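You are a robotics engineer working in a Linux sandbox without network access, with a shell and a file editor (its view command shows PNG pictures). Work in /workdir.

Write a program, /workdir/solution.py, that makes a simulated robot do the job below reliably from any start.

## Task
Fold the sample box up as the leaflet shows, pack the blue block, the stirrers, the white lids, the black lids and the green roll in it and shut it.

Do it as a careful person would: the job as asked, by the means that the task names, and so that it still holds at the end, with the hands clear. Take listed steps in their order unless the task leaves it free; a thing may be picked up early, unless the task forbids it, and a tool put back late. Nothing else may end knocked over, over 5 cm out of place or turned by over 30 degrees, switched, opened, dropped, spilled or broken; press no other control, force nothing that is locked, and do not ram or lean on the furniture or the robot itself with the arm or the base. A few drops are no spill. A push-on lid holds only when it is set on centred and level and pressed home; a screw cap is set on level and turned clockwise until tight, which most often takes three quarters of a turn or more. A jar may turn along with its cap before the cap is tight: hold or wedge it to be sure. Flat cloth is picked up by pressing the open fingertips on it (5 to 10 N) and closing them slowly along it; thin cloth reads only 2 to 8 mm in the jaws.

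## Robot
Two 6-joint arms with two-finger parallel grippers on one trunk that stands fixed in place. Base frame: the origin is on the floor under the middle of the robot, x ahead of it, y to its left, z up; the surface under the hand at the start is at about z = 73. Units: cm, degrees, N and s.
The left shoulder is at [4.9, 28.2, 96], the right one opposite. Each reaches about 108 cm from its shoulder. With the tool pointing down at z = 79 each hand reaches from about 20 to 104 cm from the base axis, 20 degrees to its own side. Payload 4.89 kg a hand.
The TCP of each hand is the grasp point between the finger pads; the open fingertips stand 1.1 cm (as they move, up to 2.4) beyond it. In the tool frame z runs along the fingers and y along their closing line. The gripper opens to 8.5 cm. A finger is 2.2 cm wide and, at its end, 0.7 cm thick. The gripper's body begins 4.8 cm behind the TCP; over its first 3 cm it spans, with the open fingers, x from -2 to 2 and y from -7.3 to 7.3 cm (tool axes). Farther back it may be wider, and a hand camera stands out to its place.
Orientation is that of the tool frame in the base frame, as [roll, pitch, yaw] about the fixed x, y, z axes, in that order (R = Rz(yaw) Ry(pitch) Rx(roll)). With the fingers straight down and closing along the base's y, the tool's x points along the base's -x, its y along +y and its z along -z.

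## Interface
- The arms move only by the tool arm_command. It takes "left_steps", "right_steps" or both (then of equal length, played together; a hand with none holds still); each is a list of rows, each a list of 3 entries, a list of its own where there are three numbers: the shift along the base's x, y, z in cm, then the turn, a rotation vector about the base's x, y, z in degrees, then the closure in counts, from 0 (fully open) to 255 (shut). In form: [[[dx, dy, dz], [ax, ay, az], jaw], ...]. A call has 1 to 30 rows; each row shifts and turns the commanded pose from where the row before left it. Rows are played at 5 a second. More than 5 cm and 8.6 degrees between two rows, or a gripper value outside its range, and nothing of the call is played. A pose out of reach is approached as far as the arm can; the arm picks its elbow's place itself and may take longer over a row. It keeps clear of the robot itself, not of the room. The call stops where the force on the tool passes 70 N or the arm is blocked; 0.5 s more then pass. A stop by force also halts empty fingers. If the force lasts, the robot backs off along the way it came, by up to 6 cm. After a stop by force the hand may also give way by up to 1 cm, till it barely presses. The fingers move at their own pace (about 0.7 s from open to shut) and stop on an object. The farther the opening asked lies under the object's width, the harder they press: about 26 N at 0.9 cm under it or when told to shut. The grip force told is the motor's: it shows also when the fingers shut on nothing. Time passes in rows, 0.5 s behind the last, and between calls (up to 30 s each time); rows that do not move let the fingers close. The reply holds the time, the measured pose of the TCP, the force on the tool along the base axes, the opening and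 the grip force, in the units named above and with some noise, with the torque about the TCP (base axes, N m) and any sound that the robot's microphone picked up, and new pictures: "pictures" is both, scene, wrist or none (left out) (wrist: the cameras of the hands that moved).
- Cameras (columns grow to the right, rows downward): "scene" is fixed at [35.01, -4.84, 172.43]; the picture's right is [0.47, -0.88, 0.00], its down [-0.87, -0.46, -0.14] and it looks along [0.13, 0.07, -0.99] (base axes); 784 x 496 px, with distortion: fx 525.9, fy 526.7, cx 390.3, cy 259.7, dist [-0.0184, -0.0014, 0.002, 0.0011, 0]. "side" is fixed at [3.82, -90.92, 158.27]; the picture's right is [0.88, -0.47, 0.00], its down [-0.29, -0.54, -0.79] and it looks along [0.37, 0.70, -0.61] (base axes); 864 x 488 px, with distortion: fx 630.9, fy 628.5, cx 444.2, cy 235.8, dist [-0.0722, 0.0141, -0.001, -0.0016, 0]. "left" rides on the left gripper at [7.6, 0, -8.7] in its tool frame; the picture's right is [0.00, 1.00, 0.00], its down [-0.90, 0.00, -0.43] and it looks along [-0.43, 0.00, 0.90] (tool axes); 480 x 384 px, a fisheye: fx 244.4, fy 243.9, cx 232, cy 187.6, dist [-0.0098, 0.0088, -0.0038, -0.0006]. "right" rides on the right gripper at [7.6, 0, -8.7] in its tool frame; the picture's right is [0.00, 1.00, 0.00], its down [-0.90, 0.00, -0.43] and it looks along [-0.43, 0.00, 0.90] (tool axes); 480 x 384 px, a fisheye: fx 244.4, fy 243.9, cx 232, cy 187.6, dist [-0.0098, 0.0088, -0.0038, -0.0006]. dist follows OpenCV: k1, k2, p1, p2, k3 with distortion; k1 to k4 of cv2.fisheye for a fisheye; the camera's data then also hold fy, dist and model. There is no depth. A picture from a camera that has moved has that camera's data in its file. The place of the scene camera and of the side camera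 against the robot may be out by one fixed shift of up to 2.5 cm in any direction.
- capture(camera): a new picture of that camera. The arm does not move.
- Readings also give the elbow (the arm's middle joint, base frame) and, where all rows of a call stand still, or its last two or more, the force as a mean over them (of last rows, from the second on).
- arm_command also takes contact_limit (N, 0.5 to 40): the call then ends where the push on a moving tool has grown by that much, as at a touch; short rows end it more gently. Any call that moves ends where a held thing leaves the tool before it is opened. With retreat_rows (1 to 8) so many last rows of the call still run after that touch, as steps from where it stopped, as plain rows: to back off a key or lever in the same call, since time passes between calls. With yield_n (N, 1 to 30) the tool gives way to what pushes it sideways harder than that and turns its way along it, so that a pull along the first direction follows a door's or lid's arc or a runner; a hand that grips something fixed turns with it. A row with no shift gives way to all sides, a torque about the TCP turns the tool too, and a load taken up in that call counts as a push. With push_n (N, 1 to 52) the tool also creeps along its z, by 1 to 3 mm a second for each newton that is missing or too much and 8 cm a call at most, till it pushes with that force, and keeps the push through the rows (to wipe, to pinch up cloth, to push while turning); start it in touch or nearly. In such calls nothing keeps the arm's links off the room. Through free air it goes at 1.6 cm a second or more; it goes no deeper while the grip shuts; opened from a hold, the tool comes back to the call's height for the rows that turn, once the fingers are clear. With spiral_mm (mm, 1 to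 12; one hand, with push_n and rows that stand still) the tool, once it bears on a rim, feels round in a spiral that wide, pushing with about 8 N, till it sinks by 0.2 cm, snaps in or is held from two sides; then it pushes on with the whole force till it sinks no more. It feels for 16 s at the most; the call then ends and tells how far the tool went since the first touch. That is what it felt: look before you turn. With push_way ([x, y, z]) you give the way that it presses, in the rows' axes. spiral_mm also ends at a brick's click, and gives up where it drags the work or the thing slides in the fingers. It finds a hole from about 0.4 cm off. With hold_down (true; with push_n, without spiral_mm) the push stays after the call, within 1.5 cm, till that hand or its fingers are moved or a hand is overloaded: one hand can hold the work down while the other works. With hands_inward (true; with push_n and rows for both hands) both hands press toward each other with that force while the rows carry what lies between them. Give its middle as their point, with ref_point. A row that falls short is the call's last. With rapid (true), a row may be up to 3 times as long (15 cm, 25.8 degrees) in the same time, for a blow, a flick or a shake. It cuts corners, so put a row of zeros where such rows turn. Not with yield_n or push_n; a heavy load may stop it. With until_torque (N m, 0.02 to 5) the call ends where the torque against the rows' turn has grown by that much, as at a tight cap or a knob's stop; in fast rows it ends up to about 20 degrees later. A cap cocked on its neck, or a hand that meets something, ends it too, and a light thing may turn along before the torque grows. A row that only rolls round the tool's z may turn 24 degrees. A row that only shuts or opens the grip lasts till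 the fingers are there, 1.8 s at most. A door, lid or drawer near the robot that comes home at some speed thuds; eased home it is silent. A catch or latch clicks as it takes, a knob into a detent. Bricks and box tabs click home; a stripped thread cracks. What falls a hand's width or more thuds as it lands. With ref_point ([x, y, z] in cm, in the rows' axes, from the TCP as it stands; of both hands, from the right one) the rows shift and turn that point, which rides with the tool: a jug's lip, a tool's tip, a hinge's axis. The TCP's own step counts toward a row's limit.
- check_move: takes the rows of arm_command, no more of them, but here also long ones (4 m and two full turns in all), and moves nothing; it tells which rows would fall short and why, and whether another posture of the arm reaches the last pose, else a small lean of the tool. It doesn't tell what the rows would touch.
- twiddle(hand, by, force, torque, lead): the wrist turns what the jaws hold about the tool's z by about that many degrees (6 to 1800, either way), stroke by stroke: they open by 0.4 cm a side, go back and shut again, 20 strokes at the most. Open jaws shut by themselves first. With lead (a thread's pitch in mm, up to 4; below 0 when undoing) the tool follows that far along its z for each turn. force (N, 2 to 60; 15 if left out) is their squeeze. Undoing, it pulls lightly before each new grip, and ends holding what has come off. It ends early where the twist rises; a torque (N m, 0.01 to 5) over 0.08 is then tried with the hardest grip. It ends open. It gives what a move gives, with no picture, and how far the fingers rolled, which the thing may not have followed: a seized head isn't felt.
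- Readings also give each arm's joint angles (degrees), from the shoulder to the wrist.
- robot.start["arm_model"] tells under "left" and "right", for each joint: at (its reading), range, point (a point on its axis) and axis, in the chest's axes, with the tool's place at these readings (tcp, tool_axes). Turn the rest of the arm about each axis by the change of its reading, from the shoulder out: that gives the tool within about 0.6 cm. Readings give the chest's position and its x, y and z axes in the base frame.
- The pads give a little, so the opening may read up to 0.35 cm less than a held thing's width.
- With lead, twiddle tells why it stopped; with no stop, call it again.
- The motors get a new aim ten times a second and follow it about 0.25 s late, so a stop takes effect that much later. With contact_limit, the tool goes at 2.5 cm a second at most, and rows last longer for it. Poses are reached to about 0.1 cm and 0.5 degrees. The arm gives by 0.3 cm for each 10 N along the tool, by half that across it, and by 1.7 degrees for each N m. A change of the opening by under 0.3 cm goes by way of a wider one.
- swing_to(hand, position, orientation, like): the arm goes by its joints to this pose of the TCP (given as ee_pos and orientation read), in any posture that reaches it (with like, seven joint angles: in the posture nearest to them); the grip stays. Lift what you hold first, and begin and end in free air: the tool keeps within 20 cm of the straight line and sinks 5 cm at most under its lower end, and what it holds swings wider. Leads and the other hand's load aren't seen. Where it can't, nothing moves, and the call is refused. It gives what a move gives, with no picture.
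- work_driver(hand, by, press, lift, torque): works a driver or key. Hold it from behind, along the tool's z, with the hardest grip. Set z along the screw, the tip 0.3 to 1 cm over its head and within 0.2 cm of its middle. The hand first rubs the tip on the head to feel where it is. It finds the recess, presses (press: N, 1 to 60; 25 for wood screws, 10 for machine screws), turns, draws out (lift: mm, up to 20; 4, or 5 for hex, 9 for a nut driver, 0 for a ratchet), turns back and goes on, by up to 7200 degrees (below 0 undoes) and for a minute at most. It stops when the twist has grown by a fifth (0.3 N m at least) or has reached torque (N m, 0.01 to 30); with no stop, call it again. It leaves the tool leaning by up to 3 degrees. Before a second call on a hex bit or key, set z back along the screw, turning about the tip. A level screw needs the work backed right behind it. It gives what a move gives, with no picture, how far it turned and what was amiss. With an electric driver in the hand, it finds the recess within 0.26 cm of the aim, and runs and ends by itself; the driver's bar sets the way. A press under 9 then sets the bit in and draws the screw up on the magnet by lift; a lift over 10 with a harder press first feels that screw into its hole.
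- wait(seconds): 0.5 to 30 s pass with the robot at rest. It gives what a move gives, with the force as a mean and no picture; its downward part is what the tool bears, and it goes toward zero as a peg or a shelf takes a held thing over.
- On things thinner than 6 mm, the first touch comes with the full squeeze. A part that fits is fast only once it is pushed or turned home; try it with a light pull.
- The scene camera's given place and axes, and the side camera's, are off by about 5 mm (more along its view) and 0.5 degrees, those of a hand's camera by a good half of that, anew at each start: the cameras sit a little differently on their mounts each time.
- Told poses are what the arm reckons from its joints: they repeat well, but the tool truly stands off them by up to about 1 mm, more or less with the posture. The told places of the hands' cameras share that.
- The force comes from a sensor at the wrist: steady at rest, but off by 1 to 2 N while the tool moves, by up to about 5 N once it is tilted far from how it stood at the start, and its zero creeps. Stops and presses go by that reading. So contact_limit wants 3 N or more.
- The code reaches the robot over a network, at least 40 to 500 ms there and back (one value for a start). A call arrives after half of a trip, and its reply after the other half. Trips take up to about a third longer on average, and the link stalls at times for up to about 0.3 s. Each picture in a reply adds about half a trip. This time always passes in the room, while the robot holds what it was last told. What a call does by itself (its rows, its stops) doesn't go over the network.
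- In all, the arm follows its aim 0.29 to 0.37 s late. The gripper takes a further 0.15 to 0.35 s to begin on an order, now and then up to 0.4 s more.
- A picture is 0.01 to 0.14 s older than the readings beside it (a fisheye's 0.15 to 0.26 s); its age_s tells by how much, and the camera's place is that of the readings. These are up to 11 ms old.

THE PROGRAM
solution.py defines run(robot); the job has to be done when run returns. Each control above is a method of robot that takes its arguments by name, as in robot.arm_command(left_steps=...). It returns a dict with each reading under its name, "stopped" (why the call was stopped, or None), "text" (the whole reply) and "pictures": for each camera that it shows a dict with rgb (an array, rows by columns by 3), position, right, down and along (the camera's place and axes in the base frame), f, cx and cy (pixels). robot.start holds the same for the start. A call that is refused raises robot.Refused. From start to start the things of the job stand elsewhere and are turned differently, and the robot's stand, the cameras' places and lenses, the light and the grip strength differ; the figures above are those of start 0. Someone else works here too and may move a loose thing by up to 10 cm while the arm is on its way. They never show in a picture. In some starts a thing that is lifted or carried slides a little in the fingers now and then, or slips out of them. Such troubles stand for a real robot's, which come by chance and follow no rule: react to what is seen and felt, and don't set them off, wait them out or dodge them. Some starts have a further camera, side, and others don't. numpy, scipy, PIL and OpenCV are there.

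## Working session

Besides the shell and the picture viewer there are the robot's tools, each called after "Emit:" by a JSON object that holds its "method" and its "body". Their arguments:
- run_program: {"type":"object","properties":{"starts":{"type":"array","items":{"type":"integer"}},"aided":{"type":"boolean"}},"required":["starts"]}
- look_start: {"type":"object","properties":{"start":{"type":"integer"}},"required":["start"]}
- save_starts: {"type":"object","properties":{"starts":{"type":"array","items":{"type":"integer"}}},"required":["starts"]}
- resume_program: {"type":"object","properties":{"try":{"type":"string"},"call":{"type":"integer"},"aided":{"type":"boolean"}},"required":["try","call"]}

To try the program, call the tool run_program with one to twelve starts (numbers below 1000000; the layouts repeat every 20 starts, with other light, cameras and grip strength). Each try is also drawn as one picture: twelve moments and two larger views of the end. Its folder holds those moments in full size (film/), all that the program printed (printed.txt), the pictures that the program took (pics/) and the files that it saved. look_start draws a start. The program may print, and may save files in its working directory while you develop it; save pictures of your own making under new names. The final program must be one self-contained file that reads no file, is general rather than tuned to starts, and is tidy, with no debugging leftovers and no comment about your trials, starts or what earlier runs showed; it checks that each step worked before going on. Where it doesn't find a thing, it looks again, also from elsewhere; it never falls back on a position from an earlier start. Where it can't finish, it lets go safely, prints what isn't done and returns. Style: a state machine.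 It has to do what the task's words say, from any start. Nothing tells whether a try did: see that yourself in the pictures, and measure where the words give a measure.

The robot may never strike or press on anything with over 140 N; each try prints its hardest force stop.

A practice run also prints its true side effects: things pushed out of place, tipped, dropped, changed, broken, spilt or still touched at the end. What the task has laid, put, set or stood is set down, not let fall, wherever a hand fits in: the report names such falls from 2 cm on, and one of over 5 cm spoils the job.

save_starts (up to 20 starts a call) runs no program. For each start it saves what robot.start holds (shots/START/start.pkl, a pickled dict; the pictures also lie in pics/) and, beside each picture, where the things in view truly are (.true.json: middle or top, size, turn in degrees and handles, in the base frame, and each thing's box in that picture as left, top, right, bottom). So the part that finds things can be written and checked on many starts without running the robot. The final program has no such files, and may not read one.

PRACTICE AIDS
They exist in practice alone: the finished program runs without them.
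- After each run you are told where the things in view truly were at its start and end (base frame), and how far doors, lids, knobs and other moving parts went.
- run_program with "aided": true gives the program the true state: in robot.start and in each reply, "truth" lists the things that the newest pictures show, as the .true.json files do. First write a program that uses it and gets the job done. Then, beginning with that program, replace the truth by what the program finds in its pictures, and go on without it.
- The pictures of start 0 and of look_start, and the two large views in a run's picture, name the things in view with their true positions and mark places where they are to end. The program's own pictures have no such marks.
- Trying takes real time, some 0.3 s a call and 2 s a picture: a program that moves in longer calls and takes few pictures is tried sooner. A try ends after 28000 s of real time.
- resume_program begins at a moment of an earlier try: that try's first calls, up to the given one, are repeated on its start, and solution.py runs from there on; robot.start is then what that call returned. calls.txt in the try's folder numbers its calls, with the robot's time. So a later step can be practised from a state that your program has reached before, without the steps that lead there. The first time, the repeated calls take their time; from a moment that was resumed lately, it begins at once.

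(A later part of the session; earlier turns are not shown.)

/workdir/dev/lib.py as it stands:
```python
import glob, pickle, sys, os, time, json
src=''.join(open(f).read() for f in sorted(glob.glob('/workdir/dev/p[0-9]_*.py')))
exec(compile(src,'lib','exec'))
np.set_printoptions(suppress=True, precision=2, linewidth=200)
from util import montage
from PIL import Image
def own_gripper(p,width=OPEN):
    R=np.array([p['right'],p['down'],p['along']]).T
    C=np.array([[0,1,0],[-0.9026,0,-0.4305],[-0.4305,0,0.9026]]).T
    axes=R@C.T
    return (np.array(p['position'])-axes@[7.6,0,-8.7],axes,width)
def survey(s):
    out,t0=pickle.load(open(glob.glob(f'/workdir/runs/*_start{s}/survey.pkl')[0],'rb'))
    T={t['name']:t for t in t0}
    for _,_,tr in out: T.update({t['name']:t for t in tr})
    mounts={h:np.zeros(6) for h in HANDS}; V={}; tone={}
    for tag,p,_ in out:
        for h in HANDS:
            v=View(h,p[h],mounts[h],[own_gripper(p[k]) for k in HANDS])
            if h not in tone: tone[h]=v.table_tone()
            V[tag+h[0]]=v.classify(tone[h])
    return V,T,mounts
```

```bash
cd /workdir && cat dev/p8_*.py dev/p9_*.py dev/dbg.py
```

```text
GRIP_Z = 0.55  # the fingertips above the foot of a held item
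CARRY_LOW = 2.6
CARRY_HIGH = 5.6
Grip = namedtuple("Grip", "heading lean gap")


def clearance(points, tcp, axes, width):
    """The least distance of the points from the gripper and its camera; below 0 within them."""
    local, least = (points - tcp) @ axes, np.inf
    for block in gripper_blocks(width) + [np.array([[2, -2.6, -12], [10, 2.6, -6.5]])]:
        beyond = np.maximum(block.min(0) - local, local - block.max(0))
        least = min(least, (np.linalg.norm(np.maximum(beyond, 0), axis=1) + np.minimum(beyond.max(1), 0)).min())
    return least


class Carrier:
    """Takes one item up across its width and sets it down elsewhere."""

    def __init__(self, rig, item):
        self.rig, self.scene, self.arms, self.item = rig, rig.scene, rig.arms, item
        across = self.scene.box.to_local([*item.pose[:2], 0])[1]
        self.side = 1 if across > 0 else -1
        self.hand = rig.hand(self.side)
        self.grip = None
        self.offset = np.zeros(3)  # the item's pose in the hand
        self.sag = 0.0
        self.squeeze = item.width - 1.0

    def frame(self, pose):
        return Frame(*pose[:2], self.scene.level, pose[2])

    def way(self, foot, width, step=4.0, rest=0):
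        """The waypoint, in the hand's own level frame, at which the item's foot is at this height."""
        return Way([0, 0, foot + GRIP_Z + self.sag], facing(0, self.grip.lean), width, step, rest=rest)

    def go(self, pose, *ways, **options):
        self.rig.play(self.frame(pose), {self.hand: list(ways)}, **options)

    def strain(self, pose, way):
        """How awkward a pose is for the arm."""
        frame = self.frame(pose)
        tcp, axes = frame.to_base(way.tcp), frame.axes @ way.axes
        return abs(self.arms.roll(self.hand, tcp, axes)) / 300 + 10 * abs(self.arms.eased(self.hand, tcp, axes) - axes).max()

    def choose_grip(self):
        """Of the grips that the arm can reach, the one with most room round the fingers."""
        item, scene = self.item, self.scene
        obstacles, level = scene.obstacles(item), scene.level_at(item.pose)
        headings = range(0, 360, 15) if item.round else (item.pose[2], item.pose[2] + 180)
        costs = {}
        for self.grip in itertools.starmap(Grip, itertools.product(headings, (0, 9, -9), (2.4, 0.9))):
            pose, width = (*item.pose[:2], self.grip.heading), item.width + self.grip.gap
            frame, way = self.frame(pose), self.way(level, width)
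            room = clearance(obstacles, frame.to_base(way.tcp), frame.axes @ way.axes, width)
            landing = frame.to_base([[x, sign * (width / 2 + 0.6), 1.0] for x in (-1, 0, 1) for sign in (1, -1)])
            costs[self.grip] = (self.strain(pose, way) + abs(self.grip.lean) / 30 - 0.3 * self.grip.gap - 2 * min(room, 0.8)
                                - 0.5 * scene.bare(landing, scene.views).mean())
        for self.grip in sorted(costs, key=costs.get)[:12]:
            if self.arms.reaches(self.frame((*item.pose[:2], self.grip.heading)), self.hand,
                                 [self.way(HIGH, OPEN), self.way(level, OPEN)]):
                return np.array([*item.pose[:2], self.grip.heading])
        raise Failed(f"the {item.name} is out of reach")

    def approach(self):
        """Brings the hand over the item and looks at it until it stays where it was seen."""
        rig, item = self.rig, self.item
        rig.go(-self.side, rig.rise(-self.side), Way([0, -26 * self.side, HIGH + 3], facing(-90 * self.side), OPEN, 4.8))
        for _ in range(3):
            pose = self.choose_grip()
            self.go(pose, rig.above(self.hand, self.frame(pose)), self.way(HIGH, OPEN, 4.8), self.way(7.5, OPEN, rest=2))
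            self.scene.take([self.hand])
            if not self.scene.follow_item(item):
                item.pose = None
                raise Failed(f"the {item.name} is out of sight")
            if np.linalg.norm(item.pose[:2] - pose[:2]) < 2.0:
                return
        raise Failed(f"the {item.name} doesn't stay in its place")

    def take_up(self):
        item, level = self.item, self.scene.level_at(self.item.pose)
        pose = self.choose_grip()
        width = item.width + self.grip.gap
        self.go(pose, self.way(7.5, width), self.way(5.0 if level else 2.5, width, 2.5))
        self.go(pose, self.way(level, width), contact_limit=8)
        if self.foot() > level + 0.5:
            raise Failed(f"the fingers met something beside the {item.name}")
        self.go(pose, self.way(level, self.squeeze, rest=4))
        self.check_hold()
        self.offset = np.array([0, 0, 0 if item.round else wrap(2 * (item.pose[2] - pose[2])) / 2])
        return pose

    def foot(self):
        return self.arms.tip(self.hand)[2] - self.scene.level - GRIP_Z - self.sag

    def holds(self):
        return abs(self.arms.opening(self.hand) - self.item.width + 0.05) < 0.6

    def check_hold(self):
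        if not self.holds():
            raise Failed(f"the {self.item.name} is not in the hand")

    def look_in_hand(self, pose):
        """Measures how the item sits between the fingers."""
        self.scene.take([self.hand])
        view, foot = self.scene.views[0], self.foot()
        found, match = search_item(view, self.item, pose, 1.8, foot)
        if match > 0.5:
            found, level = fit_item(view, self.item, found, foot, 0.1)
            turned = 0 if self.item.round else wrap(2 * (found[2] - pose[2])) / 2
            self.offset = np.array([self.frame(pose).to_local([*found[:2], 0])[0], 0, turned])
            self.sag += max(0.0, foot - level - 0.15)

    def hand_pose(self, target):
        """The easier of the two poses of the hand that put the item at the target."""
        poses = []
        for heading in (target[2] - self.offset[2], target[2] - self.offset[2] + 180):
            poses.append(np.array([*(target[:2] - self.offset[0] * np.array([cos(heading), sin(heading)])), heading]))
        return min(poses, key=lambda pose: self.strain(pose, self.way(0, OPEN)))

    def set_down(self, pose, height):
        """Lowers the item until it bears on what is under it, and lets go."""
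        level = self.scene.level_at(pose)
        self.go(pose, self.way(height, self.squeeze, 3.0), carrying=True)
        self.go(pose, self.way(level - 0.2, self.squeeze), carrying=True, contact_limit=12)
        self.check_hold()
        foot = self.foot()
        if foot > level + 1.0:
            raise Failed(f"the {self.item.name} met something on its way down")
        width = self.item.width + 0.7
        self.go(pose, self.way(max(foot, level - self.sag), width, rest=4), self.way(2.5, width, 1.2), self.way(8, width, 3.0))
        self.item.pose = np.array([*self.frame(pose).to_base([self.offset[0], 0, 0])[:2], pose[2] + self.offset[2]])

    def put_into_slot(self):
        """Carries the item low along the box, measures its seat in the hand, lifts it over the wall and sets it in."""
        origin, box = self.take_up(), self.scene.box
        u, v, _ = box.to_local([*origin[:2], 0])
        height = CARRY_LOW if abs(v) > 14 else CARRY_HIGH
        gate = box.to_base([np.clip(u, -5, 1), 17.5 * self.side, 0])[:2]
        self.go(origin, self.way(height, self.squeeze, 1.5), carrying=True)
        self.go((*gate, origin[2]), self.way(height, self.squeeze, 3.0), carrying=True)
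        pose = np.array([*gate, self.hand_pose(self.slot())[2]])
        self.go(pose, self.way(height, self.squeeze, rest=2), carrying=True)
        self.check_hold()
        self.look_in_hand(pose)
        self.go(pose, self.way(CARRY_HIGH, self.squeeze, 2.0), carrying=True)
        try:
            self.scene.follow_box([self.scene.angles])
            self.set_down(self.hand_pose(self.slot()), CARRY_HIGH)
        except Failed:
            if self.holds():
                self.arms.move(box, {self.hand: [self.rig.rise(self.side, CARRY_HIGH + 1)]})
                self.set_down(pose, CARRY_HIGH)
            raise

    def slot(self):
        return np.array([*self.scene.box.to_base([*self.item.slot[:2], 0])[:2], self.scene.pose[2] + self.item.slot[2]])

    def put_aside(self, place):
        origin = self.take_up()
        self.go(origin, self.way(CARRY_LOW, self.squeeze, 1.5), carrying=True)
        self.set_down(np.array([*place, origin[2]]), CARRY_LOW)


def is_packed(scene, item, tolerance=0.8):
    """Whether the item lies at its slot, clear of where the flap and the wings will come down."""
    if item.pose is None:
        return False
    u, v = scene.local_outline(item)
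    shift = scene.box.to_local([*item.pose[:2], 0])[:2] - item.slot[:2]
    turned = 0 if item.round else wrap(2 * (item.pose[2] - scene.pose[2] - item.slot[2])) / 2
    off = np.linalg.norm(shift) + abs(sin(turned)) * item.length / 4
    return off < tolerance and -6.3 < u.min() and u.max() < 7.6 and abs(v).max() < 9.2


def pack(rig, item):
    carrier = Carrier(rig, item)
    carrier.approach()
    if not is_packed(rig.scene, item):
        carrier.put_into_slot()


def in_zones(u, v, zones):
    """Whether an outline, along the last axis, reaches into one of the zones (least u, greatest u, half width)."""
    return np.any([(low < u) & (u < high) & (abs(v) < half) for low, high, half in zones], (0, -1))


def move_aside(rig, item, zones):
    """Sets an item on the nearest bare place of the table that lies outside the zones."""
    scene, carrier = rig.scene, Carrier(rig, item)
    carrier.approach()
    poses = pose_grid(item.pose, 18, 1.0, 0, 1)
    u, v, _ = np.moveaxis(scene.box.to_local(placed(item.outline(1.2)[0], poses)), -1, 0)
    points = placed(np.vstack([item.outline(margin)[0] for margin in (-1.0, 0.5, 2.2)]), poses)
    own = (abs(carrier.frame(item.pose).to_local(points)[..., :2]) < np.array([item.length, item.width]) / 2 + 1.5).all(-1)
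    free = (own | scene.bare(points, scene.wide_views + scene.views)).mean(-1) > 0.97
    free &= ~in_zones(u, v, zones) & (poses[:, 0] > 28) & (v.mean(-1) * carrier.side > 0)
    if not free.any():
        raise Failed(f"there is no free place for the {item.name}")
    carrier.put_aside(min(poses[free, :2], key=lambda place: np.linalg.norm(place - item.pose[:2])))


ATTEMPTS = 4
SURVEY_PLACES = ((50, 19), (40, 12), (58, 24))
LOCKED = {"left side": 90, "right side": 90, "left front ear": 90, "right front ear": 90, "wall top": 90, "inner wall": 90}

# A fold is done when its crease rests at `least` or more. `likely` are the angles to which the card springs back,
# `along` those that follow from it and `missed` those that are likely when it went wrong.
# The hands need `zone` (least u, greatest u, half width) free of items, and room beyond the box's `end`.
Fold = namedtuple("Fold", "name action arguments crease least likely along missed zone end",
                  defaults=({}, {}, (0, 0, 0), 0))
Pack = namedtuple("Pack", "name item")


def leaflet_plan(items):
    plan = []
    for side, name in ((-1, "right"), (1, "left")):
        plan.append(Fold(f"fold the {name} side up", fold_side, (side,), f"{name} side", 72, {f"{name} side": 82},
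                         {f"{name} front ear": -32, f"{name} back ear": -32}, zone=(-5.6, 5.6, 17.9)))
    for side, name in ((1, "left"), (-1, "right")):
        plan.append(Fold(f"fold the {name} front ear in", fold_ear, (side, -1), f"{name} front ear", 60,
                         {f"{name} front ear": 85}))
    plan.append(Fold("lift the front wall", lift_wall, (-1,), "front wall", 14, {"front wall": 25},
                     zone=(-15.0, 0.0, 13.3), end=-1))
    plan.append(Fold("roll the front wall over", roll_front, (), "front wall", 80, {"front wall": 90}, LOCKED,
                     {"front wall": 45, "wall top": 40, "inner wall": 30}, zone=(-21.3, 0.0, 9.9)))
    for side, name in ((-1, "right"), (1, "left")):
        plan.append(Fold(f"fold the {name} back ear in", fold_ear, (side, 1), f"{name} back ear", 60,
                         {f"{name} back ear": 85}))
    plan.append(Fold("lift the back wall", lift_wall, (1,), "back wall", 8, {"back wall": 17}, zone=(8.0, 31.0, 14.6), end=1))
    plan.append(Fold("raise the back wall", raise_back, (), "back wall", 24, {"back wall": 33}, zone=(8.0, 35.0, 9.5)))
    for side, name in ((-1, "right"), (1, "left")):
        plan.append(Fold(f"fold the {name} wing up", fold_wing, (side,), f"{name} wing", 70,
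                         {"back wall": 31, f"{name} wing": 92}, zone=(19.0, 22.6, 16.6)))
    plan.append(Fold("fold the lid's flap up", fold_lid_flap, (), "flap", 56, {"back wall": 31, "flap": 76},
                     zone=(8.0, 35.0, 9.5)))
    plan += [Pack(f"pack the {item.name}", item) for item in items]
    plan.append(Fold("shut the lid", shut_lid, (), "lid", 84, {"lid": 90}, {"back wall": 90, "flap": 90},
                     {"back wall": 36, "lid": 30}))
    return plan


class State(Enum):
    SURVEY = auto()
    CHOOSE = auto()
    FIND_ITEM = auto()
    CLEAR_WAY = auto()
    MAKE_ROOM = auto()
    FOLD = auto()
    CHECK_FOLD = auto()
    PACK = auto()
    CHECK_PACK = auto()
    RECOVER = auto()
    FINISH = auto()
    END = auto()


class Job:
    """The state machine: each state is the method of its name and returns the next state."""

    def __init__(self, robot):
        self.refused = robot.Refused
        self.rig = Rig(robot)
        self.scene = self.rig.scene
        self.todo = leaflet_plan(self.scene.items)
        self.packed = []
        self.tries = Counter()
        self.unchecked = None

    @property
    def step(self):
        return self.todo[0]

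    def run(self):
        state = State.SURVEY
        while state is not State.END:
            try:
                state = getattr(self, state.name.lower())()
            except (Failed, self.refused) as trouble:
                print(f"{state.name}: {trouble}")
                state = State.END if state is State.FINISH else State.RECOVER
        for step in self.todo:
            print(f"Not done: {step.name}")
        if not self.todo:
            print("The box is folded, packed and shut.")

    def may_try(self, what, times=ATTEMPTS):
        """Counts one more try of something in the present step."""
        self.tries[self.step.name, what] += 1
        return self.tries[self.step.name, what] <= times

    def shapes(self):
        """The creases' angles as they may be now."""
        angles = self.scene.angles
        if self.unchecked is not State.CHECK_FOLD:
            return [angles]
        shapes = [{**angles, **self.step.likely, **self.step.along}, angles]
        return shapes + [{**angles, **self.step.missed}] if self.step.missed else shapes

    def zones(self):
        return [step.zone for step in self.todo if isinstance(step, Fold)]

    def in_the_way(self):
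        return [item for item in self.scene.items
                if item.pose is not None and in_zones(*self.scene.local_outline(item, 0.2), self.zones())]

    def survey(self):
        """Finds the box from high above; the first time it also shows how the cameras sit on their mounts."""
        scene, first = self.scene, self.scene.pose is None
        for place in SURVEY_PLACES:
            self.rig.overlook(*place)
            if scene.find_box(self.shapes()):
                break
        else:
            raise Failed("the box is out of sight")
        if first:
            self.rig.look(13, self.rig.toward_robot)
            scene.pose = fit_box(scene.wide_views + scene.views, {}, scene.pose, LOOSE, calibrate=True).pose
            scene.views = scene.wide_views
        for item in scene.items:
            if item not in self.packed and not scene.follow_item(item):
                item.pose = None
                scene.follow_item(item)
        return self.unchecked or State.CHOOSE

    def choose(self):
        if not self.todo:
            return State.FINISH
        if isinstance(self.step, Pack):
            state = State.FIND_ITEM if self.step.item.pose is None else State.PACK
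            return state if self.may_try(state) else State.FINISH
        if self.in_the_way() and self.may_try(State.CLEAR_WAY):
            return State.CLEAR_WAY
        if self.step.end and room_lacking(self.rig, self.step.end) > 0.4 and self.may_try(State.MAKE_ROOM, 2):
            return State.MAKE_ROOM
        return State.FOLD if self.may_try(State.FOLD) else State.FINISH

    def find_item(self):
        """Looks for the item in the box, then from several places high above."""
        self.rig.look()
        if not self.scene.spot(self.step.item, self.scene.pose, 8):
            for place in SURVEY_PLACES:
                self.rig.overlook(*place)
                if self.scene.follow_item(self.step.item):
                    break
        return State.CHOOSE

    def look_round(self):
        self.rig.look()
        self.scene.follow_box(self.shapes())
        for item in self.scene.items:
            if item not in self.packed:
                self.scene.follow_item(item)

    def clear_way(self):
        move_aside(self.rig, self.in_the_way()[0], self.zones())
        self.look_round()
        return State.CHOOSE

    def make_room(self):
        slide_box(self.rig, -self.step.end * room_lacking(self.rig, self.step.end))
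        self.look_round()
        return State.CHOOSE

    def fold(self):
        self.unchecked = State.CHECK_FOLD
        self.step.action(self.rig, *self.step.arguments)
        return State.CHECK_FOLD

    def check_fold(self):
        scene, step = self.scene, self.step
        self.look_round()
        done, *others = self.shapes()
        self.unchecked = None
        scene.read_creases(done, step.likely)
        if scene.angles[step.crease] >= step.least:
            self.todo.pop(0)
        else:
            scene.read_creases(scene.best_fit(others).angles, step.missed or step.likely)
            print(f"CHECK_FOLD: the {step.crease} rests at {scene.angles[step.crease]:.0f} degrees")
        return State.CHOOSE

    def pack(self):
        self.unchecked = State.CHECK_PACK
        pack(self.rig, self.step.item)
        return State.CHECK_PACK

    def check_pack(self):
        """Checks the newest item and those before it; one that is out of place is packed again."""
        scene, item = self.scene, self.step.item
        self.look_round()
        self.unchecked = None
        tolerance = 0.8 if self.tries[self.step.name, State.PACK] < 3 else 3.0
        if item.pose is not None and scene.spot(item, item.pose, 1.8) and is_packed(scene, item, tolerance):
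            self.packed.append(item)
            self.todo.pop(0)
        else:
            print(f"CHECK_PACK: the {item.name} is not at its place in the box")
        return State.CHOOSE

    def recover(self):
        if not self.may_try(State.RECOVER, 2 * ATTEMPTS):
            return State.FINISH
        self.rig.withdraw()
        return State.SURVEY

    def finish(self):
        if self.todo:
            self.rig.withdraw()
        self.rig.overlook(look=False)
        return State.END


def run(robot):
    Job(robot).run()


import pickle, time, traceback, base64
np.set_printoptions(suppress=True, precision=2)
def LOG(*a):
    with open('log.txt', 'a') as f: print(*a, file=f)
SHORT={'right side':'RS','left side':'LS','right front ear':'RFE','left front ear':'LFE','right back ear':'RBE','left back ear':'LBE','front wall':'FW','wall top':'WT','inner wall':'IW','back wall':'BW','lid':'LID','lid flap':'FLAP','right lid wing':'RW','left lid wing':'LW'}
MINE={**SHORT,'flap':'FLAP','right wing':'RW','left wing':'LW'}
DBG = {'n': 0, 'job': None, 'truth': {}, 'takes': 0, 'tag': ''}
def note_truth(r):
    for t in r.get('truth', []): DBG['truth'][t['name']] = t
def truth_line(r):
    o = []; d = {}
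    for t in r.get('truth', []):
        if t['name'] == 'sample box': o.insert(0, f"box{t['centre']} yaw{wrap(t['yaw']+90):.1f} tilt{t['tilt']}")
        elif 'now' in t and t['name'][11:] in SHORT: d[SHORT[t['name'][11:]]] = t['now']
    return ' '.join(o + [f'{k}={d[k]:.0f}' for k in SHORT.values() if k in d and abs(d[k]) > 1.5])
class Spy:
    def __init__(s, robot, start=None):
        s.r = robot; s.start = start or robot.start; s.Refused = robot.Refused; note_truth(robot.start)
    def __getattr__(s, name):
        def call(**kw):
            r = getattr(s.r, name)(**kw); DBG['n'] += 1; sc = DBG['job'].scene; note_truth(r)
            F = sc.box if sc.pose is not None else Frame(0, 0, 73, 0)
            o = f"  [{DBG['n']}]"
            if name == 'capture': o += f" SEE {kw['camera']} " + truth_line(r)
            elif name == 'check_move': o += ' check ' + ('SHORT' if 'fall short' in r['text'] else 'ok')
            else:
                o += f" t={r['t']}" + (' cl' if 'contact_limit' in kw else '') + (' press' if 'push_n' in kw else '')
                for h in HANDS:
                    R = Rotation.from_euler('xyz', r[h+'_orientation'], degrees=True).as_matrix(); w = r[h+'_grip_width']
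                    p = F.to_local(np.array(r[h+'_ee_pos']) + R[:, 2]*tip_reach(min(w, OPEN))); f = np.array(r[h+'_ft_force']) @ F.axes
                    if h+'_steps' in kw or name != 'arm_command': o += f" | {h[0].upper()} {p[0]:.2f},{p[1]:.2f},{p[2]:.2f} F{f[0]:.0f},{f[1]:.0f},{f[2]:.0f} w{w:.2f}"
                    elif abs(f[2]) > 4: o += f" | {h[0]} {f[2]:.0f}N"
                o += ' ' + ' '.join(l[:160] for l in r['text'].split('\n') if not l.startswith(('t:', 'left_', 'right_', 'chest', 'left joints', 'right joints')))
            LOG(o)
            return r
        return call
_take = Scene.take
def take(self, hands=HANDS):
    _take(self, hands)
    DBG['takes'] += 1
    pickle.dump(dict(n=DBG['n'], tag=DBG['tag'], pictures={v.name: v.picture for v in self.views},
                     grippers=[(*self.arms.pose(h), self.arms.opening(h)) for h in HANDS], truth=dict(DBG['truth']),
                     pose=self.pose, level=self.level, angles=self.angles, mounts=self.mounts, tones=self.table_tones,
                     items={i.name: i.pose for i in self.items}), open(f"take_{DBG['n']:03d}.pkl", 'wb'))
Scene.take = take
_fit_box = fit_box
def fit_box(views, angles, pose, spread, calibrate=False):
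    F = _fit_box(views, angles, pose, spread, calibrate); p, q = F.pose, F.share
    t = DBG['truth'].get('sample box'); e = ''
    if t: e = f"err {np.array([*(p[:2]-t['centre'][:2]), wrap(p[2]-t['yaw']-90)])}"
    LOG(f"    fit {'L' if spread is LOOSE else 'T'} {p} share {q:.2f} {e} " + ' '.join(f'{MINE[k]}={v:.0f}' for k, v in F.angles.items() if v not in (0, 90) and 'ear' not in k))
    return F
_crease_range = crease_range
def crease_range(views, angles, pose, name):
    r = _crease_range(views, angles, pose, name); LOG(f"    crease {MINE[name]} {r[0]}..{r[1]}"); return r
_spot = Scene.spot
def spot(self, item, around, shift):
    r = _spot(self, item, around, shift); t = DBG['truth'].get(item.name); e = ''
    if r and t: e = f"err {item.pose[:2]-t['centre'][:2]}" + ('' if item.round else f" {wrap(2*(item.pose[2]-t['yaw']))/2:.0f}")
    if (r and shift > 4) or (DBG['tag'].startswith(('PACK', 'CHECK_PACK')) and item.name in DBG['tag']) or DBG['tag'].startswith('CLEAR') and len(self.views) == 1: LOG(f"    spot {item.name} r{shift} {'seen' if r else 'NOT SEEN'} {item.pose} {e}")
    return r
Scene.spot = spot
def snapshot(job):
    sc, rig = job.scene, job.rig
    return dict(mounts=sc.mounts, tones=sc.table_tones, pose=sc.pose, level=sc.level, angles=sc.angles,
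                items=[i.pose for i in sc.items], todo=[s.name for s in job.todo], packed=[i.name for i in job.packed],
                holder=rig.holder, felt=rig.felt_table, aim=rig.arms.aim, width=rig.arms.width, n=DBG['n'],
                reading={k: v for k, v in rig.arms.reading.items() if k not in ('pictures', 'truth')}, start=DBG['start'])
class DevJob(Job):
    STOP = None
def _wrap_state(state):
    name = state.name.lower()
    def method(self):
        DBG['tag'] = state.name + ' ' + (self.step.name if self.todo else '')
        if state is State.CHOOSE:
            pickle.dump(snapshot(self), open(f"state_{DBG['n']:03d}.pkl", 'wb'))
            if self.todo and self.step.name == self.STOP: return State.END
        else: LOG(f"== {DBG['tag']} (after call {DBG['n']}, cpu {time.process_time():.0f})")
        if state is State.SURVEY and DBG.get('resume'):
            DBG['resume'] = False; self.scene.take(); self.scene.wide_views = self.scene.views; return State.CHOOSE
        try: return getattr(Job, name)(self)
        except (Failed, self.refused) as e:
            LOG(f"!! {type(e).__name__} {e}"); raise
    setattr(DevJob, name, method)
for _s in State:
    if _s is not State.END: _wrap_state(_s)
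def dev_run(robot, blob=None, stop=None):
    S = pickle.loads(base64.b64decode(blob)) if blob else None
    DBG['start'] = S['start'] if S else {k: v for k, v in robot.start.items() if k not in ('pictures', 'truth')}
    job = DBG['job'] = DevJob(Spy(robot, DBG['start'])); job.STOP = stop
    if S:
        sc, rig = job.scene, job.rig
        sc.mounts, sc.table_tones, sc.pose, sc.level, sc.angles = S['mounts'], S['tones'], S['pose'], S['level'], S['angles']
        for i, p in zip(sc.items, S['items']): i.pose = p
        job.todo = [s for s in job.todo if s.name in S['todo']]; job.packed = [i for i in sc.items if i.name in S['packed']]
        rig.holder, rig.felt_table, rig.arms.aim, rig.arms.width, rig.arms.reading = S['holder'], S['felt'], S['aim'], S['width'], S['reading']
        DBG['n'] = S['n']; DBG['resume'] = True
    try: job.run()
    except Exception:
        LOG(traceback.format_exc()); print(traceback.format_exc())
    LOG(f"== END t={job.rig.arms.reading['t']} calls {DBG['n']} cpu {time.process_time():.0f}")
```

```bash
cd /workdir && cat dev/old_fold.py; cat dev/lib2.py; ls runs | tail -20; ls pics
```

```text
class Folder:
    def __init__(self, robot, box):
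        self.robot, self.arms, self.box = robot, Arms(robot), box
        self.holder = None

    def hand(self, side):
        """The hand on that side of the box: +1 is the box's left, seen from its front."""
        return "left" if side * cos(self.box.yaw) > 0 else "right"

    def go(self, side, *ways, **options):
        if self.holder == side:
            self.let_go()
        return self.arms.move(self.box, {self.hand(side): list(ways)}, **options)

    def tip(self, side):
        return self.box.to_local(self.arms.tip(self.hand(side)))

    def axes(self, side):
        return self.box.axes.T @ self.arms.aim[self.hand(side)][1]

    def felt(self, side):
        return self.arms.force(self.hand(side)) @ self.box.axes

    def let_go(self):
        self.arms.unpress(self.hand(self.holder))
        self.holder = None

    def rise(self, side, height=8.0):
        """The waypoint straight above the hand."""
        if self.holder == side:
            self.let_go()
        u, v, z = self.tip(side)
        return Way([u, v, max(z, height)], self.axes(side), self.arms.width[self.hand(side)], step=2.5)

    def hold_floor(self, side, u=0.0, v=2.5, other=None, newtons=26, axes=None):
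        axes = facing(90 * side, 10) if axes is None else axes
        tracks = {self.hand(side): [self.rise(side), Way([u, v * side, 8], axes, OPEN),
                                    Way([u, v * side, CARD + 0.4], axes, OPEN, step=2.5)]}
        if other is not None:
            tracks[self.hand(-side)] = [self.rise(-side), other]
        self.arms.move(self.box, tracks)
        for hand in tracks:
            self.arms.settle(hand)
        TAG('press')
        self.arms.press(self.hand(side), newtons)
        self.holder = side

    def bite(self, side, corner, out, length, newtons):
        """Brings the fingertips down beside an edge and pushes on it; returns the reach at which they push so hard."""
        reach = length - newtons / 30
        TAG('edge')
        self.go(side, corner(length + 0.7, 1.0, 3.0), corner(length + 0.7, -0.05, 0.6), corner(reach, -0.05, 0.5, 1))
        for _ in range(3):
            missing = newtons - self.felt(side) @ out
            if missing < 4:
                return reach - missing / 30
            reach -= missing / 30
            self.go(side, corner(reach, -0.05, 0.5, 1))
        raise Failed("the fingers found no edge to lift")

    def fold_flap(self, side, hinge, heading, length, angle, width=OPEN, dwell=2.0, camera=0):
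        """Lifts a flat flap by friction on its edge, gets under it and bends it over."""
        out, axes = np.array([cos(heading), sin(heading), 0]), facing(heading + camera)

        def corner(reach, z, step=1.0, rest=0):
            return Way(np.array([*hinge, z]) + reach * out, axes, width, step, -PAD_HALF * out, rest)

        tight = self.bite(side, corner, out, length, 16)
        arc = [corner((tight + a / 400) * cos(a), (tight + a / 400) * sin(a)) for a in range(8, 65, 8)]
        TAG('lift')
        self.go(side, *arc)
        SEE(self.hand(side))
        drop = 1.2
        under = [corner(length + 0.6, 0.9 * length + 0.4, 2.0), corner(length + 0.6, 0.5, 2.0)]
        arc = [corner(length * cos(a) + 0.1, max(0.5, length * sin(a) - drop)) for a in (25, 37, 49, 61, 75)]
        radius = length - drop
        over = [corner(radius * cos(a) + MID * sin(a), radius * sin(a) + MID - MID * cos(a)) for a in np.linspace(90, angle, 7)]
        over[-1].rest = round(5 * dwell)
        TAG('over')
        self.go(side, *under, *arc, *over)
        SEE(self.hand(side))
        TAG('back')
        self.go(side, corner(-0.7 * radius, 0.7 * radius + 0.3, 1.5), corner(0, radius + 0.3, 1.5), corner(length * 0.6, 8, 3.0))
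        SEE(self.hand(side))

    def lift_wall(self, side, end, angle=72):
        """Lifts the front or back wall by friction on its side edge, with the side of one pad."""
        out, radius = np.array([0, side, 0.0]), 4.3
        width = 1.5 if end < 0 else 0.6

        def edge(reach, z, step=1.0, rest=0, a=0):
            lean = 0 if end < 0 else max(20 - a, 0) - max(a - 45, 0) * 0.6
            axes = facing(90 * side, lean, 0)
            pad = -PAD_HALF * out + (width + PAD_THICK) / 2 * axes[:, 1] * np.sign(axes[0, 1])
            point = [end * (END_U + radius * cos(a)), side * reach, z + radius * sin(a) + 0.37 * sin(max(lean, 0))]
            return Way(point, axes, width, step, pad, rest)

        self.hold_floor(-side, u=end * 1.0, v=1.5, newtons=50, other=edge(SIDE_V + 0.9, 8, 4.0))
        tight = self.bite(side, edge, out, SIDE_V, 26)
        arc = [edge(tight, 0, 0.7, a=a) for a in np.linspace(0, angle, 9)[1:]]
        arc[-1].rest = 3
        TAG('lift')
        self.go(side, *arc)
        SEE('side')
        self.go(side, edge(SIDE_V + 1.0, 0, 1.0, a=angle), edge(SIDE_V + 4.0, 2, 3.0, a=angle))

    def roll_front(self, side):
        def back(inward, z, width, heading=90, step=1.5, rest=0):
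            reach = PAD_HALF * abs(cos(heading)) + (width / 2 + PAD_THICK) * sin(heading)
            return Way([inward - END_U - reach, 2 * side, z], facing(heading * side), width, step, rest=rest)

        def around(u, z, width, step=0.8, rest=0):
            return Way([u - END_U, 2 * side, z], facing(90 * side), width, step, rest=rest)

        if self.holder != -side or not SKIP:
            self.hold_floor(-side, u=3.5, v=1.5, axes=facing(0, 18), other=back(-10.6, 8, 0, 170, 4.0), newtons=30)
        rise = [back(-10.2 * cos(a) - 0.1, 10.2 * sin(a) - 2.2 + a / 100, 0, min(170, 230 - 1.8 * a)) for a in range(22, 78, 11)]
        over = [back(0.1 + 4.3 * sin(a), 4.9 + 4.0 * cos(a) + a / 200, OPEN, step=1.2) for a in range(0, 91, 15)]
        down = [back(4.3, 3.6, OPEN, step=0.7), back(4.35, 3.2, 6.5, step=0.6), back(4.35, 2.8, 4.0, step=0.6, rest=1),
                back(4.35, 0.6, 4.0, step=0.8, rest=1)]
        TAG('up')
        self.go(side, back(-10.4, 1.4, 0, 170, 2.5), *rise, back(-2.0, 8.8, OPEN), *over, *down)
        SEE('side')
        TAG('pinch')
        self.go(side, around(1.2, 0.7, 3.0, 0.3), around(0.8, 0.8, 2.2, 0.3), around(0.35, 1.2, 0.0, 0.2, rest=3))
        SEE('side')
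        self.go(side, around(0.35, 0.7, 0.0, 0.3, rest=1))
        SEE('side')
        TAG('off')
        self.go(side, around(0.35, 0.9, 3.7, rest=3), around(0.35, 8, 3.7, 2.5))
        SEE('side')

    def fold_side(self, side):
        self.hold_floor(-side, other=Way([0, side * 16.2, 8], facing(90 * side), OPEN))
        self.fold_flap(side, (0, side * SIDE_V), 90 * side, WALL, 168, dwell=1)

    def fold_ear(self, side, end):
        """Sweeps the ear round with the inner finger, then pinches it to its side wall."""
        axes, width, z = facing(180), 5.0, 2.5

        def inner(along, inward, z, step=1.4):
            point = [end * (EAR_U + along), side * (SIDE_V - inward), z]
            return Way(point, axes, width, step, [0, -side * (width + PAD_THICK) / 2, 0])

        arc = [inner(3.9 * cos(a), 3.9 * sin(a), z) for a in range(-60, 121, 20)]
        pinch = [end * (EAR_U - 3.0), side * (SIDE_V - 0.8), z]
        TAG('sweep')
        self.go(side, self.rise(side), inner(1.8, -4.2, 8, 4.0), inner(1.8, -4.2, z, 2.5), *arc, Way(pinch, axes, width, 1.0),
                Way(pinch, axes, 2.2, rest=5))
        SEE(self.hand(side))
        TAG('off')
        self.go(side, Way(pinch, axes, width, rest=4), *arc[:-4:-1], inner(0.7, 3.9, 8, 2.5))
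        SEE(self.hand(side))

    def raise_back(self, side):
        """Takes a lid wing as a handle and swings the back wall up against the ears."""
        hinge = np.array([END_U, 0, MID])

        def handle(angle, width, clear=0.0, step=1.6, rest=0):
            swing = rot_y(-angle)
            point = hinge + swing @ [12.6 + clear * sin(30), side * 9.1, 1.2 + clear * cos(30)]
            return Way(point, swing @ facing(180, 30, 0), width, step, rest=rest)

        self.hold_floor(-side, u=-1.0, v=5.0, other=handle(0, 4.0, 8, 4.0), axes=facing(-90 * side, 15))
        TAG('grip')
        self.go(side, handle(0, 4.0, step=2.5), handle(0, 0, rest=6))
        SEE(self.hand(side))
        TAG('swing')
        self.go(side, *[handle(a, 0) for a in range(8, 49, 8)])
        SEE('side')
        self.go(side, *[handle(a, 0) for a in range(56, 97, 8)], handle(96, 0, rest=4))
        SEE('side')
        self.go(side, *[handle(a, 0) for a in range(88, 47, -8)], handle(48, 3.0, rest=4))
        SEE('side')
        self.go(side, handle(48, 3.0, 6, 2.5))
        SEE('side')

    def shut_lid(self, side):
        axes = facing(90 * side, 15)

        def corner(u, z, step=1.6, rest=0):
            return Way([u, 3 * side, z], axes, 0, step, [-PAD_THICK, 0, 0], rest)

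        def behind(a):
            return corner(END_U + 19.2 * cos(a) + MID, 19.2 * sin(a) - 1.8)

        def on_lid(a, r=12.0, **how):
            return corner(END_U - r * cos(a) + MID * sin(a), WALL + MID + r * sin(a) + MID * cos(a), **how)

        guide = turn([-15 * -side, 0, 0]) @ facing(180, 12)

        def post(z, step=4.0, u=-6.6):
            return Way([u, -6 * side, z], guide, 0, step, [PAD_HALF, 0, 0])

        self.arms.move(self.box, {
            self.hand(-side): [self.rise(-side), post(9), post(9), post(5.6, 2.0)],
            self.hand(side): [self.rise(side, 22), corner(26.5, 22, 4.0), corner(26.5, 9, 3.0)]})
        self.arms.press(self.hand(-side), 20)
        self.holder = -side
        SEE('side')
        TAG('behind')
        self.go(side, *[behind(a) for a in range(34, 91, 8)])
        SEE('side')
        self.go(side, *[on_lid(a) for a in range(85, 39, -9)])
        SEE('side')
        self.go(side, *[on_lid(a, step=1.0) for a in (32, 24)])
        SEE(self.hand(-side))
        self.go(side, *[on_lid(a, step=0.6) for a in (16, 8)])
        SEE(self.hand(-side))
        SEE('side')
        TAG('guide off')
        self.go(-side, post(6.0, 1.0, -7.2), post(9, 2.0, -12))
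        SEE(self.hand(-side))
        TAG('home')
        self.go(side, on_lid(0, step=0.5), on_lid(-2.5, step=0.3, rest=5))
        SEE(self.hand(-side))
        self.go(side, on_lid(4, step=0.5), self.rise(side, 12))
        SEE(self.hand(-side))
        self.arms.wait(3)
        SEE('side')
from lib import *
def load(run, n):
    d = pickle.load(open(glob.glob(f'/workdir/runs/{run}*/take_{n:03d}.pkl')[0], 'rb'))
    d['views'] = [View(h, p, d['mounts'][h], d['grippers']).classify(d['tones'][h]) for h, p in d['pictures'].items()]
    return d
TN={'lid flap':'flap','right lid wing':'right wing','left lid wing':'left wing'}
def true_angles(d):
    return {TN.get(k[11:],k[11:]): t['now'] for k,t in d['truth'].items() if k.startswith('sample box ') and 'now' in t}
def true_pose(d):
    b=d['truth']['sample box']; return np.array([*b['centre'][:2], wrap(b['yaw']+90)])
def overlay(view, angles, pose, scale=2, firm_only=False, colour=(255,0,255)):
    im = cv2.resize(np.ascontiguousarray(view.picture['rgb']), None, fx=scale, fy=scale, interpolation=cv2.INTER_CUBIC)
    im[cv2.resize(view.clear, None, fx=scale, fy=scale) < 0.5] //= 2
    if angles is not None:
      for name, p in folded(angles).items():
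        pts = (view.project(placed(p.rim, pose)) + 0.5) * scale - 0.5
        cv2.polylines(im, [(pts*16).round().astype(np.int32)], True, colour, 1, cv2.LINE_AA, 4)
    return im
def sheet(ims, path, cols=2):
    h=max(i.shape[0] for i in ims); w=max(i.shape[1] for i in ims); rows=(len(ims)+cols-1)//cols
    S=np.zeros((rows*h,cols*w,3),np.uint8)
    for k,i in enumerate(ims):
        if i.ndim==2: i=np.repeat((np.clip(i,0,1)*255).astype(np.uint8)[...,None],3,2)
        S[k//cols*h:k//cols*h+i.shape[0],k%cols*w:k%cols*w+i.shape[1]]=i
    Image.fromarray(S).save(path)
023_start22
023_start23
023_start24
023_start25
023_start26
023_start27
023_start28
023_start29
023_start30
023_start31
024_start4
025_start4
026_start1
026_start16
026_start4
026_start7
027_start10
027_start13
027_start4
027_start7
a.png
b.png
c.png
m.png
m2.png
```

View /workdir/start0/pics/000_scene.png

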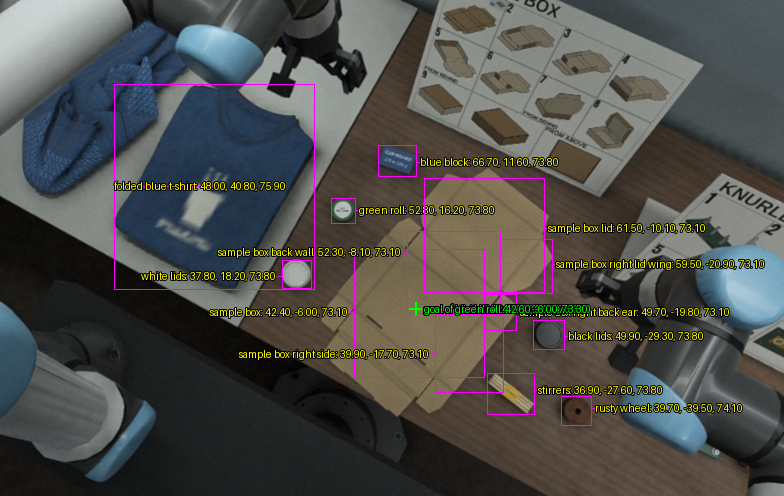

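```bash
cd /workdir && for s in 4 13 7 10; do echo "--- $s"; cat runs/027_start$s/printed.txt | cut -c1-160 | tail -14; grep -E '^==|^!!' runs/027_start$s/log.txt | cut -c1-110 | awk '{printf "%s; ", $0}' | sed 's/(after call //g; s/, cpu [0-9]*)//g; s/== //g' | cut -c1-2600; echo; done
```

```text
--- 4
CHECK_PACK: the stirrers is not at its place in the box
PACK: the white lids met something on its way down
CHECK_PACK: the white lids is not at its place in the box
PACK: the box is out of sight
CHECK_PACK: the black lids is not at its place in the box
PACK: the box is out of sight
CHECK_PACK: the black lids is not at its place in the box
PACK: the box is out of sight
CHECK_PACK: the black lids is not at its place in the box
PACK: the box is out of sight
CHECK_PACK: the black lids is not at its place in the box
Not done: pack the black lids
Not done: pack the green roll
Not done: shut the lid
SURVEY fold the right side up 0; CLEAR_WAY fold the right side up 6; FOLD fold the right side up 21; CHECK_FOLD fold the right side up 28; FOLD fold the left side up 31; CHECK_FOLD fold the left side up 38; FOLD fold the left front ear in 41; CHECK_FOLD fold the left front ear in 47; FOLD fold the right front ear in 50; CHECK_FOLD fold the right front ear in 56; FOLD lift the front wall 59; CHECK_FOLD lift the front wall 66; FOLD roll the front wall over 69; CHECK_FOLD roll the front wall over 79; FOLD fold the right back ear in 82; CHECK_FOLD fold the right back ear in 88; FOLD fold the left back ear in 91; CHECK_FOLD fold the left back ear in 97; MAKE_ROOM lift the back wall 100; !! Failed stopped in row 5 (left hand): the force on the tool passed its limit at 70 N (the readings are from ; RECOVER lift the back wall 105; SURVEY lift the back wall 107; MAKE_ROOM lift the back wall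 110; !! Failed stopped in row 5 (left hand): the force on the tool passed its limit at 70 N (the readings are from ; RECOVER lift the back wall 115; SURVEY lift the back wall 117; FOLD lift the back wall 120; CHECK_FOLD lift the back wall 127; FOLD raise the back wall 131; CHECK_FOLD raise the back wall 137; FOLD fold the right wing up 140; CHECK_FOLD fold the right wing up 148; FOLD fold the left wing up 151; CHECK_FOLD fold the left wing up 159; FOLD fold the lid's flap up 162; CHECK_FOLD fold the lid's flap up 170; PACK pack the blue block 173; !! Failed the blue block met something on its way down; RECOVER pack the blue block 189; SURVEY pack the blue block 191; CHECK_PACK pack the blue block 194; PACK pack the blue block 197; !! Failed the fingers met something beside the blue block; RECOVER pack the blue block 204; SURVEY pack the blue block 206; CHECK_PACK pack the blue block 209; PACK pack the blue block 212; !! Failed the fingers met something beside the blue block; RECOVER pack the blue block 219; SURVEY pack the blue block 221; CHECK_PACK pack the blue block 224; PACK pack the blue block 227; CHECK_PACK pack the blue block 243; PACK pack the stirrers 246; !! Failed stopped in row 3 (right hand): the held thing left the tool; the commanded pose is now the measured ; RECOVER pack the stirrers 260; SURVEY pack the stirrers 262; CHECK_PACK pack the stirrers 265; PACK pack the stirrers 268; !! Failed stopped in row 25 (right hand): the held thing left the tool; the commanded pose is now the measured; RECOVER pack the stirrers 279; SURVEY pack the stirrers 281; CHECK_PACK pack the stirrers 284; PACK pack the stirrers 287; CHECK_PACK pack the stirrers 303; PACK pack the wh

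--- 13
CHECK_FOLD: the back wall rests at 0 degrees
CHECK_PACK: the stirrers is not at its place in the box
PACK: the box is out of sight
CHECK_PACK: the stirrers is not at its place in the box
PACK: the fingers met something beside the stirrers
CHECK_PACK: the stirrers is not at its place in the box
PACK: the box is out of sight
CHECK_PACK: the stirrers is not at its place in the box
Not done: pack the stirrers
Not done: pack the white lids
Not done: pack the black lids
Not done: pack the green roll
Not done: shut the lid
SURVEY fold the right side up 0; CLEAR_WAY fold the right side up 6; CLEAR_WAY fold the right side up 21; FOLD fold the right side up 36; CHECK_FOLD fold the right side up 43; FOLD fold the left side up 46; CHECK_FOLD fold the left side up 53; FOLD fold the left front ear in 56; CHECK_FOLD fold the left front ear in 62; FOLD fold the right front ear in 65; CHECK_FOLD fold the right front ear in 71; FOLD lift the front wall 74; CHECK_FOLD lift the front wall 81; FOLD roll the front wall over 84; CHECK_FOLD roll the front wall over 94; FOLD fold the right back ear in 97; CHECK_FOLD fold the right back ear in 103; FOLD fold the left back ear in 106; CHECK_FOLD fold the left back ear in 112; FOLD lift the back wall 115; CHECK_FOLD lift the back wall 122; FOLD lift the back wall 125; CHECK_FOLD lift the back wall 132; FOLD raise the back wall 136; CHECK_FOLD raise the back wall 142; FOLD fold the right wing up 145; CHECK_FOLD fold the right wing up 153; FOLD fold the left wing up 156; CHECK_FOLD fold the left wing up 164; FOLD fold the lid's flap up 167; CHECK_FOLD fold the lid's flap up 176; PACK pack the blue block 179; CHECK_PACK pack the blue block 196; PACK pack the stirrers 199; CHECK_PACK pack the stirrers 215; PACK pack the stirrers 218; !! Failed the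 box is out of sight; RECOVER pack the stirrers 235; SURVEY pack the stirrers 237; CHECK_PACK pack the stirrers 240; PACK pack the stirrers 243; !! Failed the fingers met something beside the stirrers; RECOVER pack the stirrers 250; SURVEY pack the stirrers 252; CHECK_PACK pack the stirrers 255; PACK pack the stirrers 258; !! Failed the box is out of sight; RECOVER pack the stirrers 275; SURVEY pack the stirrers 277; CHECK_PACK pack the stirrers 280; FINISH pack the stirrers 283; END t=625.3 calls 286 cpu 22; 

--- 7
PACK: the box is out of sight
CHECK_PACK: the blue block is not at its place in the box
PACK: the box is out of sight
CHECK_PACK: the blue block is not at its place in the box
PACK: the box is out of sight
CHECK_PACK: the blue block is not at its place in the box
PACK: the box is out of sight
CHECK_PACK: the blue block is not at its place in the box
Not done: pack the blue block
Not done: pack the stirrers
Not done: pack the white lids
Not done: pack the black lids
Not done: pack the green roll
Not done: shut the lid
SURVEY fold the right side up 0; CLEAR_WAY fold the right side up 6; FOLD fold the right side up 21; CHECK_FOLD fold the right side up 28; FOLD fold the left side up 31; CHECK_FOLD fold the left side up 38; FOLD fold the left front ear in 41; CHECK_FOLD fold the left front ear in 47; FOLD fold the right front ear in 50; CHECK_FOLD fold the right front ear in 56; FOLD lift the front wall 59; CHECK_FOLD lift the front wall 67; FOLD roll the front wall over 70; CHECK_FOLD roll the front wall over 80; FOLD fold the right back ear in 83; CHECK_FOLD fold the right back ear in 89; FOLD fold the left back ear in 92; CHECK_FOLD fold the left back ear in 98; FOLD lift the back wall 101; CHECK_FOLD lift the back wall 108; FOLD lift the back wall 112; CHECK_FOLD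 lift the back wall 119; FOLD raise the back wall 123; CHECK_FOLD raise the back wall 129; FOLD fold the right wing up 132; CHECK_FOLD fold the right wing up 140; FOLD fold the left wing up 143; CHECK_FOLD fold the left wing up 151; FOLD fold the lid's flap up 154; !! Failed stopped in row 9 (left hand): the force on the tool passed its limit at 70 N (the readings are from ; RECOVER fold the lid's flap up 160; SURVEY fold the lid's flap up 162; CHECK_FOLD fold the lid's flap up 165; PACK pack the blue block 168; !! Failed the box is out of sight; RECOVER pack the blue block 185; SURVEY pack the blue block 187; CHECK_PACK pack the blue block 190; PACK pack the blue block 193; !! Failed the box is out of sight; RECOVER pack the blue block 210; SURVEY pack the blue block 212; CHECK_PACK pack the blue block 215; PACK pack the blue block 218; !! Failed the box is out of sight; RECOVER pack the blue block 235; SURVEY pack the blue block 237; CHECK_PACK pack the blue block 240; PACK pack the blue block 243; !! Failed the box is out of sight; RECOVER pack the blue block 260; SURVEY pack the blue block 262; CHECK_PACK pack the blue block 265; FINISH pack the blue block 268; END t=535.4 calls 271 cpu 20; 

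--- 10
FOLD: stopped in row 8 (right hand): the force on the tool passed its limit at 70 N (the readings are from after the stop); the commanded pose is now the measur
CHECK_FOLD: the front wall rests at 0 degrees
MAKE_ROOM: stopped in row 4 (left hand): the force on the tool passed its limit at 70 N (the readings are from after the stop); the commanded pose is now the me
PACK: the box is out of sight
CHECK_PACK: the black lids is not at its place in the box
PACK: the black lids is out of sight
CHECK_PACK: the black lids is not at its place in the box
PACK: the black lids is out of sight
CHECK_PACK: the black lids is not at its place in the box
PACK: the black lids is out of sight
CHECK_PACK: the black lids is not at its place in the box
Not done: pack the black lids
Not done: pack the green roll
Not done: shut the lid
SURVEY fold the right side up 0; FOLD fold the right side up 6; CHECK_FOLD fold the right side up 13; FOLD fold the left side up 16; CHECK_FOLD fold the left side up 23; FOLD fold the left front ear in 26; CHECK_FOLD fold the left front ear in 32; FOLD fold the right front ear in 35; CHECK_FOLD fold the right front ear in 41; FOLD lift the front wall 44; !! Failed stopped in row 8 (right hand): the force on the tool passed its limit at 70 N (the readings are from; RECOVER lift the front wall 50; SURVEY lift the front wall 52; CHECK_FOLD lift the front wall 55; FOLD lift the front wall 58; CHECK_FOLD lift the front wall 65; FOLD roll the front wall over 68; CHECK_FOLD roll the front wall over 79; FOLD fold the right back ear in 82; CHECK_FOLD fold the right back ear in 88; FOLD fold the left back ear in 91; CHECK_FOLD fold the left back ear in 97; MAKE_ROOM lift the back wall 100; !! Failed stopped in row 4 (left hand): the force on the tool passed its limit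 at 70 N (the readings are from ; RECOVER lift the back wall 105; SURVEY lift the back wall 107; MAKE_ROOM lift the back wall 110; FOLD lift the back wall 118; CHECK_FOLD lift the back wall 125; FOLD raise the back wall 129; CHECK_FOLD raise the back wall 135; FOLD fold the right wing up 138; CHECK_FOLD fold the right wing up 146; FOLD fold the left wing up 149; CHECK_FOLD fold the left wing up 157; FOLD fold the lid's flap up 160; CHECK_FOLD fold the lid's flap up 169; PACK pack the blue block 172; CHECK_PACK pack the blue block 188; PACK pack the stirrers 191; CHECK_PACK pack the stirrers 207; PACK pack the white lids 210; CHECK_PACK pack the white lids 226; PACK pack the black lids 229; !! Failed the box is out of sight; RECOVER pack the black lids 246; SURVEY pack the black lids 248; CHECK_PACK pack the black lids 251; PACK pack the black lids 254; !! Failed the black lids is out of sight; RECOVER pack the black lids 258; SURVEY pack the black lids 260; CHECK_PACK pack the black lids 263; PACK pack the black lids 266; !! Failed the black lids is out of sight; RECOVER pack the black lids 270; SURVEY pack the black lids 272; CHECK_PACK pack the black lids 275; PACK pack the black lids 278; !! Failed the black lids is out of sight; RECOVER pack the black lids 282; SURVEY pack the black lids 284; CHECK_PACK pack the black lids 287; FINISH pack the black lids 290; END t=558.3 calls 293 cpu 22; 
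```

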